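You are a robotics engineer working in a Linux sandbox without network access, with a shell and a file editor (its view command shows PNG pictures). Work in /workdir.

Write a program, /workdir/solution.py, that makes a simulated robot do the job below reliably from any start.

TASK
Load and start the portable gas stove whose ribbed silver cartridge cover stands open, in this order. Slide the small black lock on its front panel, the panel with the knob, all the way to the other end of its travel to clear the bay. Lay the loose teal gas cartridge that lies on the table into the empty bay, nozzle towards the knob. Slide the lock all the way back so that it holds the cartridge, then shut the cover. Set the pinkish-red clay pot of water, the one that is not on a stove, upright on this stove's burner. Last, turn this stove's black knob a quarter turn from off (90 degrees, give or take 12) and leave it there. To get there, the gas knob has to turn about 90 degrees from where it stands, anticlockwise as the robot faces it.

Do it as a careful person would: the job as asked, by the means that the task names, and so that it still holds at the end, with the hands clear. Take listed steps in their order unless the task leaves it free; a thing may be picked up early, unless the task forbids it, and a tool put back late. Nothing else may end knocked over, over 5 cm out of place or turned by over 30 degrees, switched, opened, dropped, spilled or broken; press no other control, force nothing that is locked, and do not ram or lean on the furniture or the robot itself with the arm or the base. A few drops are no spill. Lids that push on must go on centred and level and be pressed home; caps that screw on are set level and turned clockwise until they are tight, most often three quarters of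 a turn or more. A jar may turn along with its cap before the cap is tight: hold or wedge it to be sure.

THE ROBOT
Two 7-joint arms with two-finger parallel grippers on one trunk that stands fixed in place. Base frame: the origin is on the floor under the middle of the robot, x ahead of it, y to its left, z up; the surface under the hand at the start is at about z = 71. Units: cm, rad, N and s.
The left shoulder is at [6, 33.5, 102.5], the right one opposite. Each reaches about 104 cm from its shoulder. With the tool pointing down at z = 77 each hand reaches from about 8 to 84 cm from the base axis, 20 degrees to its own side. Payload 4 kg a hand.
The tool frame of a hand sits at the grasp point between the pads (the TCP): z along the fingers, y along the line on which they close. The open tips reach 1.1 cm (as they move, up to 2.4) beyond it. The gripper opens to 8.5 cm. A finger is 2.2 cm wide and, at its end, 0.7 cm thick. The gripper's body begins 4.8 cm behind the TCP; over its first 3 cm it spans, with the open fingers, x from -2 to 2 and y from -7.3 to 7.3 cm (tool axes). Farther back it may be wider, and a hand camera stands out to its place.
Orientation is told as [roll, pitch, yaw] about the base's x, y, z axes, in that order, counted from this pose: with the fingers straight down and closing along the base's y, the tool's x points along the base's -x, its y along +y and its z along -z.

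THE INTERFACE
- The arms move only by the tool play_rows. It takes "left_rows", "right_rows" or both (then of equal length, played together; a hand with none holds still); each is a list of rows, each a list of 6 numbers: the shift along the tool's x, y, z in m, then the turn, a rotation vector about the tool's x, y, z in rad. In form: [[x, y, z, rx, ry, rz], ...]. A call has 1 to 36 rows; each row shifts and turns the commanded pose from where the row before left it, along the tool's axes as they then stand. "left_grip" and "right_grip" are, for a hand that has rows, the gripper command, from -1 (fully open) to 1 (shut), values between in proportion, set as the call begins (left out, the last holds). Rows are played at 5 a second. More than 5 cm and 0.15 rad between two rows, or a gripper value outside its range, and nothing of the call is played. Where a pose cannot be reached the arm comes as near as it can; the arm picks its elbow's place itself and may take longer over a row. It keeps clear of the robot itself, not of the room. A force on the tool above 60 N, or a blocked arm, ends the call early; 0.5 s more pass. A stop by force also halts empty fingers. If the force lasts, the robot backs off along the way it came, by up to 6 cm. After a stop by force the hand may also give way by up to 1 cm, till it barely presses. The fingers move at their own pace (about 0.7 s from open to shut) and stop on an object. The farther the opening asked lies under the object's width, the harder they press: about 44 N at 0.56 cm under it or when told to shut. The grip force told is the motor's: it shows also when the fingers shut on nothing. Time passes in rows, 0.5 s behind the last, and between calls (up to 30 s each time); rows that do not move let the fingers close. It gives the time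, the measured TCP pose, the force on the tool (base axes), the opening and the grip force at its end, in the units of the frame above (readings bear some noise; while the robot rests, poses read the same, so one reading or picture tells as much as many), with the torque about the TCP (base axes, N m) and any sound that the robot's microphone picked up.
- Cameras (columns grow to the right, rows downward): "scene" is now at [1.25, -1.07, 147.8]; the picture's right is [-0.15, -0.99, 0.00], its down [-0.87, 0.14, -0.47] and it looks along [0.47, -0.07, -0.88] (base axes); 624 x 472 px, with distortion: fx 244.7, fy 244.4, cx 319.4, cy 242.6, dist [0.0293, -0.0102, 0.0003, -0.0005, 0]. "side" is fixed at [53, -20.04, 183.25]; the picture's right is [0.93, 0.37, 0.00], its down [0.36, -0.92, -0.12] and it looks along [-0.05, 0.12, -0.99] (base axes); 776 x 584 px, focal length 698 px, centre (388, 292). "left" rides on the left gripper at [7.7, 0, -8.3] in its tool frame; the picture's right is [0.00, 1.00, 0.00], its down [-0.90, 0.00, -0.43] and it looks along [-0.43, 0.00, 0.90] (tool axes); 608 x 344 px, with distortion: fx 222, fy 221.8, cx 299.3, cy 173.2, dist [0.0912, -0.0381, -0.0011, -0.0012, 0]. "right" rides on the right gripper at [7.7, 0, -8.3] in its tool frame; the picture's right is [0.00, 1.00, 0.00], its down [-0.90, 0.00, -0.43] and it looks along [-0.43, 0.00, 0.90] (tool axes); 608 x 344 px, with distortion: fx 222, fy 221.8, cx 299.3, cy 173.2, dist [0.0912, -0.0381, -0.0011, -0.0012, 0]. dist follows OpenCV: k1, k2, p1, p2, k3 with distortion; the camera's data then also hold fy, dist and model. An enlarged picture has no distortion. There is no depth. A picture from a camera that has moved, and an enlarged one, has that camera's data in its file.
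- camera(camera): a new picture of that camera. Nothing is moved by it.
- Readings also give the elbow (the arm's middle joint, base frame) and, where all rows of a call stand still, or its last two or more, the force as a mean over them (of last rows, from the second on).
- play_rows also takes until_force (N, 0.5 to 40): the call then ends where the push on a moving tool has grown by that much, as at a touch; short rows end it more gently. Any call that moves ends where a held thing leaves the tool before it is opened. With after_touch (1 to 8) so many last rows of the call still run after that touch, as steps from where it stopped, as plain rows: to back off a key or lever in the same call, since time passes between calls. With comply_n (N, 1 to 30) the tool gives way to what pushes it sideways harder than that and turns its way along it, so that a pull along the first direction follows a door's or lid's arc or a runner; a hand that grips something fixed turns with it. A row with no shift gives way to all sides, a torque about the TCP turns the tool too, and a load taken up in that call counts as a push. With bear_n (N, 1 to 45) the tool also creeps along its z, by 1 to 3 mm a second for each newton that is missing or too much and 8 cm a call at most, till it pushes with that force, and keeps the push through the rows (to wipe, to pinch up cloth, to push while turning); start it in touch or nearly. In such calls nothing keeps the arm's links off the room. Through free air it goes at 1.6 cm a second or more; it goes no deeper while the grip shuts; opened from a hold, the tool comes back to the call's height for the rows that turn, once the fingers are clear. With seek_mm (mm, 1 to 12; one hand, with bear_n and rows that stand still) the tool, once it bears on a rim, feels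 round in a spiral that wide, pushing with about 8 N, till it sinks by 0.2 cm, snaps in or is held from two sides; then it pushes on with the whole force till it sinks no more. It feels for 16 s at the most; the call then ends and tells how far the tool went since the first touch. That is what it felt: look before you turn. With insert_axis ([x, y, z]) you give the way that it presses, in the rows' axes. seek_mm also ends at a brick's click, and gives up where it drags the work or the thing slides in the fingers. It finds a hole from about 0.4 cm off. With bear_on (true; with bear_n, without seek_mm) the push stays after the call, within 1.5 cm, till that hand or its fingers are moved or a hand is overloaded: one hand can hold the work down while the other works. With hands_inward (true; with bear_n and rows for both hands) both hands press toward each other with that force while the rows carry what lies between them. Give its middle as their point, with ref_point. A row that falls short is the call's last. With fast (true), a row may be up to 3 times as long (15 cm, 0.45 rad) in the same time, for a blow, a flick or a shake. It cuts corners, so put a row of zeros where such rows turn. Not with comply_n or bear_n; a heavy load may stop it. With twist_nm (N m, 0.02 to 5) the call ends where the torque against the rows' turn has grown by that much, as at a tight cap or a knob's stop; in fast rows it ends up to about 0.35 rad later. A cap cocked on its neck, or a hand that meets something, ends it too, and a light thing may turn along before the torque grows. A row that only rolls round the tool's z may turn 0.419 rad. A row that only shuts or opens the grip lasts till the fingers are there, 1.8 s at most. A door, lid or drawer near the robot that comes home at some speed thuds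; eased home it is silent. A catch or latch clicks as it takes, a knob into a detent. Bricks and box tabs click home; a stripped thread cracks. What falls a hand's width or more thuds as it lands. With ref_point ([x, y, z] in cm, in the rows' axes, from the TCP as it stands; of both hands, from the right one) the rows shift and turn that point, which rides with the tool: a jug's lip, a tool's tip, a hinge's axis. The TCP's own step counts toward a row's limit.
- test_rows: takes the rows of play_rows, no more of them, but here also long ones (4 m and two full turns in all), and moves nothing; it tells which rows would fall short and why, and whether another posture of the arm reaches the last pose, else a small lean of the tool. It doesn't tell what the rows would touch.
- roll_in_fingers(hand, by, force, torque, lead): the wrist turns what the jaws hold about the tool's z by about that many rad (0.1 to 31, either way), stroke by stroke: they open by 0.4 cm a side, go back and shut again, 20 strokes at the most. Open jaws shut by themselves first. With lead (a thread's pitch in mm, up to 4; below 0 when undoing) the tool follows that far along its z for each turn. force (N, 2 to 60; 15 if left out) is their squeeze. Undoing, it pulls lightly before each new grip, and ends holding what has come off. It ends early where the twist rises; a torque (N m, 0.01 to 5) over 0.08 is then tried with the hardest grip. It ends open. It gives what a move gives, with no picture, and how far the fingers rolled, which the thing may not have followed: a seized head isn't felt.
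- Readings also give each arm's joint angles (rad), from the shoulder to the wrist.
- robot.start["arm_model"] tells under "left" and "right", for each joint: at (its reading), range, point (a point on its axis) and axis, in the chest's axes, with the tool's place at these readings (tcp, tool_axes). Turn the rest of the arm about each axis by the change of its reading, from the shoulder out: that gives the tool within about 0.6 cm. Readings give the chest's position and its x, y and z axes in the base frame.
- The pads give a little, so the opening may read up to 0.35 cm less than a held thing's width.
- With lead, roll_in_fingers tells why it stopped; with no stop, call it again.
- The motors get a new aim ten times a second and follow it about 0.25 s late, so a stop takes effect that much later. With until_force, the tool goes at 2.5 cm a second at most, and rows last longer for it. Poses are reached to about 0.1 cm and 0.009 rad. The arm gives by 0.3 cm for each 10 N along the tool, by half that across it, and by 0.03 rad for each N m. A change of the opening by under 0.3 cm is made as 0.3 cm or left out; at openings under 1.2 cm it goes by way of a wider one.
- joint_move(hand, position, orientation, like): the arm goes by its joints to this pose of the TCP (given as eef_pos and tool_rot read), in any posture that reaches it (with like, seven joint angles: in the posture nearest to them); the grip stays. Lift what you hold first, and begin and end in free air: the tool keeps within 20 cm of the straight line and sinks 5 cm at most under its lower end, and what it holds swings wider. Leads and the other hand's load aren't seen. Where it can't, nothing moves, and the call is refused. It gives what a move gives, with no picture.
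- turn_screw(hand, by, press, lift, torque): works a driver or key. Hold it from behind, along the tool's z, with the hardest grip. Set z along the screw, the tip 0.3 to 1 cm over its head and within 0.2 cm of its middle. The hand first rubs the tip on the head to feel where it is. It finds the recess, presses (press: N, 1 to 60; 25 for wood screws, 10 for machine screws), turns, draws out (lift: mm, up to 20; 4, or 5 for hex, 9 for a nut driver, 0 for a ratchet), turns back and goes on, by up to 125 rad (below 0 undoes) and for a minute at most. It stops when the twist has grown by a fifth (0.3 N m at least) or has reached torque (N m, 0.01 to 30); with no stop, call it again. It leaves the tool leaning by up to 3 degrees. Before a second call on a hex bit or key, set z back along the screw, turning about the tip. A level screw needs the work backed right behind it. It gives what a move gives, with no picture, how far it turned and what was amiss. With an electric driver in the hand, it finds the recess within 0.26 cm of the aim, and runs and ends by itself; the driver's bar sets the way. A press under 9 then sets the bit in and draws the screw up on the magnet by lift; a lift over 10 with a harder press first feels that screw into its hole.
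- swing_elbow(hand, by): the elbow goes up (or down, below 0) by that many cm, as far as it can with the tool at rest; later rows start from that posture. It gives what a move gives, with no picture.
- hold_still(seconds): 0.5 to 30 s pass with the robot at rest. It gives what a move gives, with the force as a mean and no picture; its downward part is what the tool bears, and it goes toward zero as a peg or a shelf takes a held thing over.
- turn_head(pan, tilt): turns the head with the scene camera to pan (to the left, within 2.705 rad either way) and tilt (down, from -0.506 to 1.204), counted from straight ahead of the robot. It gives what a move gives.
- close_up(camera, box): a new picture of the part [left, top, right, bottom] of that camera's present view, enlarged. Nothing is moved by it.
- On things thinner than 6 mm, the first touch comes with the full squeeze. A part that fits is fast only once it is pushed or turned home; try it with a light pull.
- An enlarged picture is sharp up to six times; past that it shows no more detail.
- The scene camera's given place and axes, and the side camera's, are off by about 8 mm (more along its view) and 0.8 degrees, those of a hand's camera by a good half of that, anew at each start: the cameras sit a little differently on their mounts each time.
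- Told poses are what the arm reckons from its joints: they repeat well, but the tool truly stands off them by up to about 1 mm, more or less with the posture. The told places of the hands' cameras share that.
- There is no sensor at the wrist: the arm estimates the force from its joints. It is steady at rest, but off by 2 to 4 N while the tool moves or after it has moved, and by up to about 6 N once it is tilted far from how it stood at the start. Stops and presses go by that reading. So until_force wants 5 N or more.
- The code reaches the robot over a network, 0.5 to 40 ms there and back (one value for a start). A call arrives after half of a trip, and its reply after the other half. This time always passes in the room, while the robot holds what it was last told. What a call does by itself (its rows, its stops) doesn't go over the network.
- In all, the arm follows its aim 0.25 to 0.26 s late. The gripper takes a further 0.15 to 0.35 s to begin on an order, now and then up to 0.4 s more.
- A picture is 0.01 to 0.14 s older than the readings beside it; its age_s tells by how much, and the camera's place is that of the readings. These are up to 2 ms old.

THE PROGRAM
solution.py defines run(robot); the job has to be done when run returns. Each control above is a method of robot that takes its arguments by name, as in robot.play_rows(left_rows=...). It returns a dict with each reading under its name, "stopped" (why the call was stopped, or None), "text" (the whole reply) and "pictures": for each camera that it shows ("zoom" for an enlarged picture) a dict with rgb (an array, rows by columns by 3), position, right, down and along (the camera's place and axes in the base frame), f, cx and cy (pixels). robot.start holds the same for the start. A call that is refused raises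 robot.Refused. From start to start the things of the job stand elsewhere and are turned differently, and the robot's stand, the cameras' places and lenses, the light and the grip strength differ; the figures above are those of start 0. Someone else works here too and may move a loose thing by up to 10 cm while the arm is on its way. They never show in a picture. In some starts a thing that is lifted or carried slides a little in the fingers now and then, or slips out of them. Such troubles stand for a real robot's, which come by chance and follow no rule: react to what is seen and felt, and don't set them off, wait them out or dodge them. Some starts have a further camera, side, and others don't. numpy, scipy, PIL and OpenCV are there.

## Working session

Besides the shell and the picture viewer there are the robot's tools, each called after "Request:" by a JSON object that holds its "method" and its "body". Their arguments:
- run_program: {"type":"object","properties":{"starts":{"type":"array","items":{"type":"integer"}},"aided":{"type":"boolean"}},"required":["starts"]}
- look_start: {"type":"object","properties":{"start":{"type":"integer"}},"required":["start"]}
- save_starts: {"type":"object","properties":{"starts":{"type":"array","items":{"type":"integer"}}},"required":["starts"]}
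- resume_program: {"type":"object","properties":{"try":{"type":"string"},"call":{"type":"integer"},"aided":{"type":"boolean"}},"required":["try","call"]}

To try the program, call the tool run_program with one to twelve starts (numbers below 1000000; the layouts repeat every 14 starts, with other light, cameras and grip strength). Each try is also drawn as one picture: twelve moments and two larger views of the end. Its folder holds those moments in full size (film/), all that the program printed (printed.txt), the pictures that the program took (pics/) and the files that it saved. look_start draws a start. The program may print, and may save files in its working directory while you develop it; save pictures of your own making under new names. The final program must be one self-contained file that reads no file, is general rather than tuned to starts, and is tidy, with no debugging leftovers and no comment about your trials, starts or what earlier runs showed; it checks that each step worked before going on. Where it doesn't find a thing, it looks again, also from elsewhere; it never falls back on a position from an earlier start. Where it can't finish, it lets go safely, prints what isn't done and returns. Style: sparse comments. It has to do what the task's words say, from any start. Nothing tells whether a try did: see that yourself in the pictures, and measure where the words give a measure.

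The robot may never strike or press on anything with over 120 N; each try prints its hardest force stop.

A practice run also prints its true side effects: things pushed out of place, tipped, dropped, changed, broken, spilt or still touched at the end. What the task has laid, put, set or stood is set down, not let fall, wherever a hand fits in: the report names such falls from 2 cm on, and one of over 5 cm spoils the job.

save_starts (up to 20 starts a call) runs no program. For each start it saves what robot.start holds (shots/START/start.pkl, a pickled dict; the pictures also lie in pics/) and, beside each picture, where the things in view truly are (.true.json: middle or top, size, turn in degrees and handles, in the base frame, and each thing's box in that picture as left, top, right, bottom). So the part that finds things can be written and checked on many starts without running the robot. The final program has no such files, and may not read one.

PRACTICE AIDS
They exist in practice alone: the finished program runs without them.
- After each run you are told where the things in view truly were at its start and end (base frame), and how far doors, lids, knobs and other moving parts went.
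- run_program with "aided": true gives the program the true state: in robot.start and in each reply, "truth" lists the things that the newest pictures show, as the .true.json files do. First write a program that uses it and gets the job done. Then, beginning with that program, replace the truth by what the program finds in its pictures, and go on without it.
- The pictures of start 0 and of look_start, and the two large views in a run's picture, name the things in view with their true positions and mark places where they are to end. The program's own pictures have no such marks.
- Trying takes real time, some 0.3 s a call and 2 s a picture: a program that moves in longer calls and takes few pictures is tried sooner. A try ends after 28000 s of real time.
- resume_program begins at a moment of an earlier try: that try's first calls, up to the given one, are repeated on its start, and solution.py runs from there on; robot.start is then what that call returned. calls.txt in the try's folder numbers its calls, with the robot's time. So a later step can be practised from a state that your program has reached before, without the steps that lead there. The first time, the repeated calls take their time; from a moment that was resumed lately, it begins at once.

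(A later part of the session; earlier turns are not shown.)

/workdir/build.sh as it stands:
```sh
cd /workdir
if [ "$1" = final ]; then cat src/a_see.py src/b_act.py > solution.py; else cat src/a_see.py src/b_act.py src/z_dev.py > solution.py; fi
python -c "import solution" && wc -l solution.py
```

```bash
cd /workdir; sed -n 1,439p src/a_see.py
```

```text
"""Load and light a portable gas stove with the right arm.

Lengths are in cm, angles in degrees, poses are 4x4 matrices.
Stove frame: origin on the table under the bay's centre line, level with the burner;
x from the front panel to the back, y from the bay to the burner, z up.
Cartridge frame: origin at its middle, x toward the nozzle.
Pot frame: origin under its foot, x through its ears.
"""
from collections import namedtuple
from contextlib import contextmanager, suppress
from itertools import chain, product

import cv2
import numpy as np
from numpy.linalg import inv, norm
from scipy.ndimage import gaussian_filter1d, map_coordinates
from scipy.optimize import least_squares
from scipy.spatial.transform import Rotation

TABLE_ABOUT = 71.0
GUARD_X, GUARD_Y, GUARD_TOP = (-13.0, 13.0), (4.86, 29.67), 13.28
SIGN_X, SIGN_Y, SIGN_Z = -12.78, (11.66, 25.1), (2.85, 4.48)
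RING, RING_RADIUS = (-13.12, 0.02, 5.13), 2.34
BURNER = (0.0, 17.2, 9.9)
BAY_MIDDLE = (1.06, 0.0, 5.15)
LOCK_HOLDING, LOCK_CLEAR = 5.45, 9.65
HINGE = (1.0, -4.17, 4.2)
COVER_TOP, COVER_OPEN = 8.9, 100
KNOB_HEIGHT, KNOB_FACE, KNOB_LENGTH = 5.13, -15.98, 4.6
CARTRIDGE_RADIUS, CARTRIDGE_HALF = 3.2, 10.15
LABEL_RADIUS, LABEL_ENDS = 3.3, (-6.91, 4.35)
POT_RADIUS, POT_RIM, EAR_REACH, EAR_HALF_ANGLE = 10.1, 7.0, 1.06, 26.5
POT_BELLY = [(7.5, 0.6), (8.3, 1.7), (9.05, 3.0), (9.6, 4.3)]
POT_LIP = [(10.14, 6.4), (10.08, 7.0)]
WIDE_OPEN = 8.52


# ---------------------------------------------------------------- poses

def at(x=0.0, y=0.0, z=0.0):
    pose = np.eye(4)
    pose[:3, 3] = x, y, z
    return pose


def turn(axes, degrees):
    pose = np.eye(4)
    pose[:3, :3] = Rotation.from_euler(axes, degrees, degrees=True).as_matrix()
    return pose


def nudge(change):
    pose = at(*change[:3])
    pose[:3, :3] = cv2.Rodrigues(np.radians(change[3:]))[0]
    return pose


def moved(pose, points):
    return np.asarray(points, float) @ pose[:3, :3].T + pose[:3, 3]


def distance(a, b):
    return norm(a[:3, 3] - b[:3, 3])


def angle_between(a, b):
    return np.degrees(Rotation.from_matrix(a[:3, :3].T @ b[:3, :3]).magnitude())


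def heading(direction):
    return np.degrees(np.arctan2(direction[1], direction[0]))


def grid(xs, ys, zs):
    return np.stack(np.meshgrid(xs, ys, zs, indexing="ij"), -1).astype(float)


def fingertip(opening):
    """How far the tips reach beyond the TCP; the fingers swing on 5.7 cm links."""
    return np.sqrt(5.715 ** 2 - (opening / 2 - 0.5) ** 2) - 3.2


DOWN = turn("y", 180)
PAD_SIDE = at(1.1) @ turn("xz", [90, 90])


# ---------------------------------------------------------------- pictures

def colour_map(rgb, name):
    """About 1 where the picture has the named colour and 0 where it has not."""
    r, g, b = np.moveaxis(rgb.astype(np.float32), -1, 0)
    total = r + g + b + 40
    usual = np.median(total)
    if name == "dark":
        return 1.5 - total / (0.5 * usual)
    if name == "grey":
        return (b - 0.5 * r) / (0.12 * usual)
    if name == "orange":
        return (r - b) / (0.2 * usual)
    if name == "blue":
        return ((b - r) / total - 0.08) / 0.15
    if name == "flame":
        return (b - r) / (0.25 * usual)
    if name in ("teal", "teal on white"):
        teal = cv2.morphologyEx((np.minimum(g, b) - r) / total / 0.15, cv2.MORPH_CLOSE, np.ones((5, 5)))
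        return teal if name == "teal" else np.maximum(teal, 0)
    return (np.minimum(r - g, 0.5 * (r - g) + 2 * (b - g)) / total - 0.02) / 0.1


class View:
    def __init__(self, picture, tool=None):
        self.rgb, self.tool = picture["rgb"], tool
        self.pose = at(*picture["position"])
        axes = np.column_stack([picture[key] for key in ("right", "down", "along")])
        self.pose[:3, :3] = Rotation.from_matrix(axes).as_matrix()
        self.focal = np.array([picture["f"], picture.get("fy", picture["f"])])
        self.centre = np.array([picture["cx"], picture["cy"]]) - 0.5
        self.lens = picture.get("dist", np.zeros(5))
        self.clear = np.zeros(self.rgb.shape[:2], np.uint8)
        self.clear[3:-3, 3:-3] = 1
        self.maps = {}

    def project(self, pose, points):
        local = moved(inv(self.pose) @ pose, points)
        x, y = np.moveaxis(local[..., :2] / np.maximum(local[..., 2:], 0.1), -1, 0).clip(-9, 9)
        k1, k2, p1, p2, k3 = self.lens
        r2 = np.minimum(x * x + y * y, 2.8)
        gain = 1 + r2 * (k1 + r2 * (k2 + r2 * k3))
        bent = [x * gain + 2 * p1 * x * y + p2 * (r2 + 2 * x * x),
                y * gain + 2 * p2 * x * y + p1 * (r2 + 2 * y * y)]
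        return np.stack(bent, -1) * self.focal + self.centre

    def correct(self, mount):
        self.pose = self.tool @ mount @ inv(self.tool) @ self.pose

    def hide_fingers(self, opening):
        half, tip = opening / 2, fingertip(opening)
        pad = [(half, tip), (half + 1.4, tip - 0.6), (half + 1.5, tip - 4.5), (half, tip - 4.5)]
        links = [(half - 0.2, tip - 4), (half + 3, tip - 4.2), (7.3, -6), (0, -6)]
        for side in (-1, 1):
            for outline, depth in ((pad, 1.3), (links, 2.0)):
                corners = [(x, side * y, z) for y, z in outline for x in (-depth, depth)]
                hull = cv2.convexHull(np.int32(self.project(self.tool, corners)))
                cv2.fillConvexPoly(self.clear, hull, 0)
        self.clear = cv2.erode(self.clear, np.ones((5, 5), np.uint8))

    def read(self, colour, pixels):
        """The colour's strength at these pixels; NaN where they are out of sight."""
        if colour not in self.maps:
            self.maps[colour] = colour_map(self.rgb, colour)
        where = [pixels[..., 1], pixels[..., 0]]
        seen = map_coordinates(self.clear, where, order=0) > 0
        return np.where(seen, map_coordinates(self.maps[colour], where, order=1), np.nan)

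    def sample(self, colour, pose, points):
        return self.read(colour, self.project(pose, points))


# ---------------------------------------------------------------- outlines

# The colour lies inside the edge, or along it where the edge is a thin stripe.
Edge = namedtuple("Edge", "points outward colour stripe", defaults=[False])


def polygon(corners, colour, spacing):
    corners = np.array(corners, float)
    edges = []
    for a, b in zip(corners, np.roll(corners, -1, 0)):
        count = max(2, round(norm(b - a) / spacing))
        points = np.linspace(a, b, count + 2)[1:-1]
        outward = (a + b) / 2 - corners.mean(0)
        edges.append(Edge(points, np.tile(outward / norm(outward), (count, 1)), colour))
    return edges


def around_x(angles):
    return np.column_stack([0 * angles, np.cos(angles), np.sin(angles)])


def around_z(degrees):
    return np.roll(around_x(np.radians(degrees)), -1, 1)


def pad_outline(opening):
    """The grey side faces of both pads, in the frame PAD_SIDE."""
    inner, outer = opening / 2 + 0.19, opening / 2 + 0.72
    base, tip = fingertip(opening) - 3.76, fingertip(opening) - 0.3
    corners = np.array([(inner, base, 0), (outer, base, 0), (outer, tip, 0), (inner, tip, 0)])
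    return [edge for side in (-1, 1) for edge in polygon(corners * [side, 1, 1], "grey", 0.2)]


def guard_outline(eye):
    """The wind guard's rim, where the eye sees the black inside of its walls."""
    (front, rear), (right, left) = GUARD_X, GUARD_Y
    corners = [(front, right), (rear, right), (rear, left), (front, left)]
    edges = polygon([(x, y, GUARD_TOP) for x, y in corners], "dark", 0.6)
    return [edge for edge in edges if (edge.points[0] - eye) @ edge.outward[0] > 2]


def stove_outline(eye):
    """From above, the wind guard's rim; from the front, the blue sign and the knob's ring."""
    if eye[0] > -24:
        return guard_outline(eye)
    (right, left), (low, high) = SIGN_Y, SIGN_Z
    sign = [(SIGN_X, right, low), (SIGN_X, left, low), (SIGN_X, left, high), (SIGN_X, right, high)]
    radial = around_x(np.arctan2(eye[2] - KNOB_HEIGHT, eye[1]) + np.linspace(-1.5, 1.5, 50))
    ring = Edge(RING_RADIUS * radial + RING, radial, "orange", True)
    return polygon(sign, "blue", 0.3)[1:] + [ring]


def facing_side(eye, shares):
    """Directions round the cartridge: 0 faces the eye, -1 and 1 are its flanks."""
    half = np.arccos(min(0.9, LABEL_RADIUS / norm(eye[1:])))
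    return around_x(np.arctan2(eye[2], eye[1]) + half * np.asarray(shares))


def label_ends(eye):
    arc = LABEL_RADIUS * facing_side(eye, np.linspace(-0.8, 0.8, 20))
    return [Edge(arc + (end, 0, 0), np.tile([np.sign(end), 0, 0], (20, 1)), "teal on white")
            for end in LABEL_ENDS]


def label_outline(eye):
    along = np.linspace(*LABEL_ENDS, 32)[1:-1, None] * [1, 0, 0]
    return label_ends(eye) + [Edge(along + LABEL_RADIUS * radial, np.tile(radial, (30, 1)), "teal")
                              for radial in facing_side(eye, (-1, 1))]


def pot_outline(eye):
    """In each direction round the pot's middle, the point of it that stands out farthest."""
    angles = np.arange(0.0, 360.0)
    off_ear = ((angles + 90) % 180 - 90) / EAR_HALF_ANGLE
    ears = EAR_REACH * np.maximum(1 - off_ear ** 2, 0)[:, None] ** 0.7
    rings = [around_z(angles) * radius + (0, 0, z) for radius, z in POT_BELLY]
    rings += [around_z(angles) * (radius + ears) + (0, 0, z) for radius, z in POT_LIP]
    points, middle = np.vstack(rings), np.array([0, 0, 4.0])
    rays = (points - eye) / norm(points - eye, axis=1, keepdims=True)
    side = np.cross(middle - eye, (0, 0, 1))
    up = np.cross(side, middle - eye) / norm(middle - eye)
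    sectors = np.degrees(np.arctan2(rays @ up, rays @ side)) // 3
    order = np.lexsort((rays @ (middle - eye), sectors))
    points = points[order[np.unique(sectors[order], return_index=True)[1]]]
    return [Edge(points, (points - middle) / POT_RADIUS, "red")]


def cover_outline(eye):
    """The red patches on the shut cover."""
    patches = [((-6.7, -4.1), (-1.4, 3.5)), ((3.5, 6.5), (-1.4, -0.2)), ((7.1, 10.6), (1.4, 3.5))]
    return [edge for (x0, x1), (y0, y1) in patches for edge in polygon(
        [(x, y, COVER_TOP) for x, y in ((x0, y0), (x1, y0), (x1, y1), (x0, y1))], "orange", 0.3)]


def mark_outline(eye):
    points = np.linspace((KNOB_FACE, 0, 0.8), (KNOB_FACE, 0, 1.8), 12)
    return [Edge(points, np.tile([0, 1, 0], (12, 1)), "orange", True)]


# ---------------------------------------------------------------- matching

def search(view, edges, frames, span, step, gap):
    """Slides a flat outline over each frame's xy plane; gives the best contrast and its pose."""
    points = np.vstack([edge.points for edge in edges])
    outward = np.vstack([edge.outward for edge in edges])
    middle = points.mean(0)
    size = int(np.abs(points - middle).max() / step + gap / step) + 2
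    kernel = np.zeros((2 * size + 1, 2 * size + 1), np.float32)
    for sign in (1, -1):
        cells = np.rint((points - middle - sign * gap * outward)[:, :2] / step).astype(int) + size
        np.add.at(kernel, tuple(cells.T), sign / len(points))
    ticks = step * np.arange(-int(span / step) - size, int(span / step) + size + 1)
    plane = grid(ticks, ticks, [0])[:, :, 0]
    best = (0.0, frames[0])
    for frame in frames:
        flat = np.nan_to_num(view.sample(edges[0].colour, frame, plane + middle)).clip(0, 1)
        score = cv2.filter2D(cv2.blur(flat, (3, 3)), -1, kernel)[size:-size, size:-size]
        i, j = np.unravel_index(score.argmax(), score.shape)
        if score[i, j] > best[0]:
            best = (score[i, j], frame @ at(ticks[i + size], ticks[j + size]))
    return best


def snap(view, pose, edge, reach):
    """Looks across an edge for its place in the picture: pixels, normals, found, in sight."""
    pixels = view.project(pose, edge.points)
    along = np.gradient(pixels, axis=0)
    along /= norm(along, axis=1, keepdims=True) + 1e-9
    across = along[:, ::-1] * [1, -1]
    outward = view.project(pose, edge.points + 0.1 * edge.outward) - pixels
    across *= np.sign((across * outward).sum(1, keepdims=True))
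    margin = 24 if edge.stripe else 12
    offsets = np.arange(-4 * reach - margin, 4 * reach + margin + 1) / 4
    scan = pixels[:, None] + offsets[:, None] * across[:, None]
    profile = np.mean([view.read(edge.colour, scan + k * along[:, None]) for k in (-1, 0, 1)], 0)
    if edge.stripe:
        strength = -130 * gaussian_filter1d(profile, 8, order=2, truncate=3, mode="nearest")
    else:
        strength = -12 * gaussian_filter1d(profile, 4, order=1, truncate=3, mode="nearest")
    strength, offsets = strength[:, margin:-margin], offsets[margin:-margin]
    in_sight = np.isfinite(strength[:, len(offsets) // 2])
    strength = np.nan_to_num(strength) * (1 - 0.4 * (offsets / reach) ** 2)
    peak = strength.argmax(1)
    found = in_sight & (strength.max(1) > 0.12) & (np.abs(offsets[peak]) < reach)
    return pixels + offsets[peak, None] * across, across, found, in_sight


def fit(sightings, place, spread, reaches=(8, 5, 3, 3)):
    """Adjusts the numbers that place(numbers, view) turns into a pose till the outlines match.

    sightings are (view, outline) pairs; spread tells how far from zero each number may lie.
    Gives the numbers and the share of the outline in sight that matches in the worst view.
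    """
    def misses(scaled):
        return [((view.project(place(scaled * spread, view), points) - pixels) * across).sum(1)
                for view, points, pixels, across in matches]

    def costs(scaled):
        return np.r_[reach / 4 * np.arctan(np.concatenate(misses(scaled)) * 4 / reach), scaled]

    scaled = np.zeros(len(spread))
    for reach in reaches:
        matches, in_sight = [], []
        for view, outline in sightings:
            pose = place(scaled * spread, view)
            snaps = [(edge.points, *snap(view, pose, edge, reach))
                     for edge in outline((inv(pose) @ view.pose)[:3, 3])]
            points, pixels, across, found, seen = map(np.concatenate, zip(*snaps))
            matches.append((view, points[found], pixels[found], across[found]))
            in_sight.append(max(seen.sum(), 20))
        scaled = least_squares(costs, scaled).x
    matching = [np.sum(np.abs(miss) < 1.5) for miss in misses(scaled)]
    return scaled * spread, min(np.divide(matching, in_sight))


def fit_pose(sightings, guess, spread, **options):
    change, support = fit(sightings, lambda change, view: guess @ nudge(change), spread, **options)
    return guess @ nudge(change), support


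def mount_by_pads(views, openings):
    """The hand camera's correction, in the tool frame, that lays the pads on their pictures."""
    tool = views[0].tool
    planes = [tool @ PAD_SIDE @ at(z=depth) for depth in np.arange(-1.8, 1.9, 0.1)]
    _, guess = search(views[0], pad_outline(openings[0]), planes, 2.2, 0.05, 0.13)
    sightings = [(view, lambda eye, opening=opening: pad_outline(opening))
                 for view, opening in zip(views, openings)]
    pads, support = fit_pose(sightings, guess, [1, 1, 1, 0.1, 0.1, 0.1], reaches=(4, 3, 2))
    return PAD_SIDE @ inv(pads) @ tool, support


def fit_stove_and_mount(views, guess):
    """The pads leave the camera's turn about them open; views of the level stove settle it."""
    def twist(change):
        return at(1.1) @ nudge([0, 0, 0, *change[4:]]) @ at(-1.1)

    def stove(change):
        return guess @ at(*change[:3]) @ turn("z", change[3])

    change, support = fit([(view, stove_outline) for view in views],
                          lambda change, view: view.tool @ inv(view.tool @ twist(change)) @ stove(change),
                          [1, 1, 1, 2, 0.2, 0.2, 0.2])
    return stove(change), twist(change), support


def spot_stove(view, near, span, yaws, eye=BURNER):
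    frames = [near @ at(y=BURNER[1]) @ turn("z", yaw) @ at(y=-BURNER[1]) for yaw in yaws]
    contrast, pose = search(view, guard_outline(eye), frames, span, 0.5, 0.9)
    return pose if contrast > 0.4 else None


def spot_cartridge(view, near, span):
    flat = [(LABEL_ENDS[0], -3.2, 0), (LABEL_ENDS[1], -3.2, 0),
            (LABEL_ENDS[1], 3.2, 0), (LABEL_ENDS[0], 3.2, 0)]
    frames = [at(*near) @ turn("z", yaw) for yaw in range(0, 180, 6)]
    contrast, pose = search(view, polygon(flat, "teal", 0.4), frames, span, 0.4, 0.9)
    return pose if contrast > 0.35 else None


def nozzle_forward(view, pose):
    """The label fits either way round; at the nozzle's end its white border is narrower."""
    def nozzle_there(way):
        arc = CARTRIDGE_RADIUS * facing_side((inv(way) @ view.pose)[:3, 3], np.linspace(-0.7, 0.7, 21))
        border, beyond = (view.sample("dark", way, [arc + (LABEL_ENDS[1] + x, 0, 0) for x in xs])
                          for xs in ((0.5, 0.7, 0.9), (1.6, 1.8, 2.0)))
        wood = view.sample("orange", way, grid(np.linspace(8.3, 9.4, 6), [-0.4, 0, 0.4], [0]))
        return np.percentile(np.nan_to_num(abs(border - beyond)), 60) - np.nan_to_num(wood, nan=0.5).mean()

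    return max(pose, pose @ at(sum(LABEL_ENDS)) @ turn("z", 180), key=nozzle_there)


def spot_pot(view, near, span):
    radial = around_z(np.arange(0, 360, 3))
    rim = Edge(POT_RADIUS * radial + (0, 0, POT_RIM), radial, "red")
    contrast, pose = search(view, [rim], [at(*near)], span, 0.4, 1.2)
    return pose if contrast > 0.55 else None


def cover_frame(angle):
    return at(*HINGE) @ turn("x", angle) @ inv(at(*HINGE))


def knob_frame(angle):
    return at(z=KNOB_HEIGHT) @ turn("x", -angle)


def lock_place(view, stove):
    """Where along the panel the lock's black tab stands out against the table, or None."""
    places = np.arange(LOCK_HOLDING - 0.6, LOCK_CLEAR + 0.6, 0.05)
    across = np.arange(-1.2, 1.21, 0.1)
    weights = np.where(np.abs(across) < 0.75, 1 / 15, -1 / 10)
    strip = grid([-14.7, -14.45, -14.2], across, [6.0])[:, :, 0]
    contrast = np.nan_to_num([view.sample("dark", stove @ at(y=y), strip).mean(0) @ weights
                              for y in places])
    return places[contrast.argmax()] if contrast.max() > 0.15 else None


def cover_angle(view, stove):
    """How far a nearly shut cover stands open, or None."""
    (angle,), support = fit([(view, cover_outline)], lambda x, view: stove @ cover_frame(x[0]), [5])
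    return angle if support > 0.5 else None


def knob_angle(view, stove):
    """The turn of the knob's orange mark from off, or None."""
    def contrast(angle):
        strip = grid([KNOB_FACE], [-0.4, 0, 0.4], np.linspace(0.8, 1.8, 8))[0]
        left, middle, right = view.sample("orange", stove @ knob_frame(angle), strip)
        return np.nan_to_num(middle - np.maximum(left, right)).mean()

    guess = max(range(-8, 110, 2), key=contrast)
    change, support = fit([(view, mark_outline)],
                          lambda x, view: stove @ knob_frame(guess + x[0]) @ at(y=x[1]),
                          [10, 0.2], reaches=(4, 3))
    return guess + change[0] if contrast(guess) > 0.15 and support > 0.45 else None


def flame_seen(view, stove):
    radial = around_z(np.arange(0, 360, 2))
    ring = [radial * radius + (0, BURNER[1], z) for radius in (3.5, 4, 4.5, 5) for z in (7.5, 8.2, 8.9)]
    return np.sum(view.sample("flame", stove, ring) > 0.5)
```

```bash
cd /workdir; cat src/z_dev.py; cat dev/brief.sh; cat lg; sh build.sh
```

```text
# ======== development harness
import pickle as _pk, sys as _sys, functools as _ft, os as _os
_LOG=[]; _T=[0]; _N=[0]; _TR={}
def _say(*a): _LOG.append('%5.1f #%d '%(_T[0],_N[0])+' '.join(str(x) for x in a))
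def _f(x):
    if isinstance(x,np.ndarray) and x.shape==(4,4):
        return '[%.2f %.2f %.2f | %.1f %.1f %.1f]'%(*x[:3,3],*Rotation.from_matrix(x[:3,:3]).as_euler('xyz',degrees=True))
    if isinstance(x,np.ndarray): return str(np.round(x,2).tolist())
    if isinstance(x,(tuple,list)): return '('+' '.join(_f(y) for y in x)+')'
    if isinstance(x,(float,np.floating)): return '%.2f'%x
    return str(x)
_D=[0]
def _wrap(f,name,quiet=False):
    @_ft.wraps(f)
    def g(*a,**k):
        if quiet: _D[0]+=1
        try: r=f(*a,**k)
        finally:
            if quiet: _D[0]-=1
        if _D[0]==0: _say(name,_f(r))
        return r
    return g
for _n in ('fit_pose',): globals()[_n]=_wrap(globals()[_n],_n)
for _n in ('mount_by_pads','fit_stove_and_mount','lock_place','cover_angle','knob_angle','flame_seen'): globals()[_n]=_wrap(globals()[_n],_n,True)
for _n in ('see_cartridge','see_pot','pot_in_hand'): setattr(Job,_n,_wrap(getattr(Job,_n),_n,True))
for _n in [n for n in vars(Job) if not n.startswith('_') and n not in('look','travel','look_from','survey','see_pot','pot_in_hand','clearance','hindrance','view_from_above','view_from_front','attempt','free_bearings','holding_knob','see_cartridge','still_there')]: setattr(Job,_n,_wrap(getattr(Job,_n),'== '+_n))
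class _Rec:
    def __init__(s,r): s._r=r; s.start=s._strip(r.start); s.Refused=r.Refused; s.calls=[('start',{},r.start)]
    def _strip(s,d): return {k:v for k,v in d.items() if k!='truth'}
    def __getattr__(s,n):
        def g(**k):
            _N[0]+=1
            try: d=getattr(s._r,n)(**k)
            except s.Refused as e:
                s.calls.append((n,k,{'refused':str(e)})); _say('REFUSED',n,e); raise
            s.calls.append((n,k,d)); _T[0]=d.get('clock',_T[0])
            if n=='play_rows' and 'right_rows' in k:
                x=[l for l in d['text'].split('\n') if 'heard' in l or 'out of reach' in l]
                _say('  rows',len(k['right_rows']),{a:b for a,b in k.items() if a!='right_rows'} or '',d['right_eef_pos'],'F',d['right_contact_force'],'w',d['right_gripper_width'],'q',np.round(d['right_joint angles'],1).tolist(),(d['stopped'] or '')[:90],*x)
            elif n=='test_rows':
                if 'short' in d['text']: _say('  TEST',d['text'][:250])
            elif n=='camera':
                t=d.get('truth') or []
                _say('  camera',k['camera'],*['%s=%s'%(o['name'].split()[-1],o['now'] if 'now' in o else (o.get('centre'),o.get('yaw'),o.get('tilt'))) for o in t if o['name'] in('cartridge lock','gas cartridge','cartridge cover','clay pot','gas knob','wind guard') and _TR.get(o['name'])!=(_TR.update({o['name']:(v:=(o.get('now'),o.get('centre'),o.get('yaw')))}) or v)])
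            elif n!='play_rows': _say('  '+n,k)
            return s._strip(d)
        return g
_run=run
def run(robot):
    rec=_Rec(robot)
    try: _run(rec)
    finally:
        open('log.txt','w').write('\n'.join(_LOG)+'\n'); _pk.dump(rec.calls,open('calls.pkl','wb'))
# brief.sh RUNPREFIX : one line per try with the notable events
for d in /workdir/runs/$1*; do
python - $d <<'P'
import sys,re,pickle
d=sys.argv[1]; L=open(d+'/log.txt').read(); c=pickle.load(open(d+'/calls.pkl','rb'))
F=max(r.get('right_grip_force',0) or 0 for n,k,r in c)
n=lambda p:len(re.findall(p,L))
pot=[[float(x) for x in re.findall(r'-?\d+\.\d+',m)] for m in re.findall(r'pot_in_hand (\[.*\])',L)]
cart=[[float(x) for x in re.findall(r'-?\d+\.\d+',m)] for m in re.findall(r'== cartridge_in_hand (\[.*\])',L)]
print(d.split('/')[-1],'F%.0f'%F,'find_cart',n('== find_cartridge'),'shift',n('== shift_c'),'open',n('== open_cover'),'left',n('left the tool'),'tow',n('== tow_pot'),'take_pot',n('== take_pot'),'lock',n('lock_place'),'knob',n('== twist_knob'),
 'cart pitch %.0f'%max([abs(x[4]) for x in cart]+[0]),'pot slide %.1f sag %.0f'%(max([x[2] for x in pot]+[-9]),max([abs(x[3]) for x in pot]+[0])),'none',n('in_hand None'),'thud',n('thud'),'joint',n('joint_move'),open(d+'/printed.txt').read().strip().split('\n')[-1][:70])
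P
done
#!/bin/sh
# lg run from-pattern [count]
cat runs/$1*/log.txt | sed "s/'until_force'/uf/; s/'right_grip': \(-\?[0-9.]\{3,4\}\)[0-9]*/g \1/; s/stopped in row \([0-9]*\) (right hand): the/STOP \1/; s/force on the tool changed by.*/touch/" | sed -n "/${2:-.}/,\$p" | if [ -z "$Q" ]; then sed 's/ q \[[^]]*\]//'; else cat; fi | grep -v "${X:-^$}" | head -${3:-400} | cut -c1-${W:-190}
1307 solution.py
```

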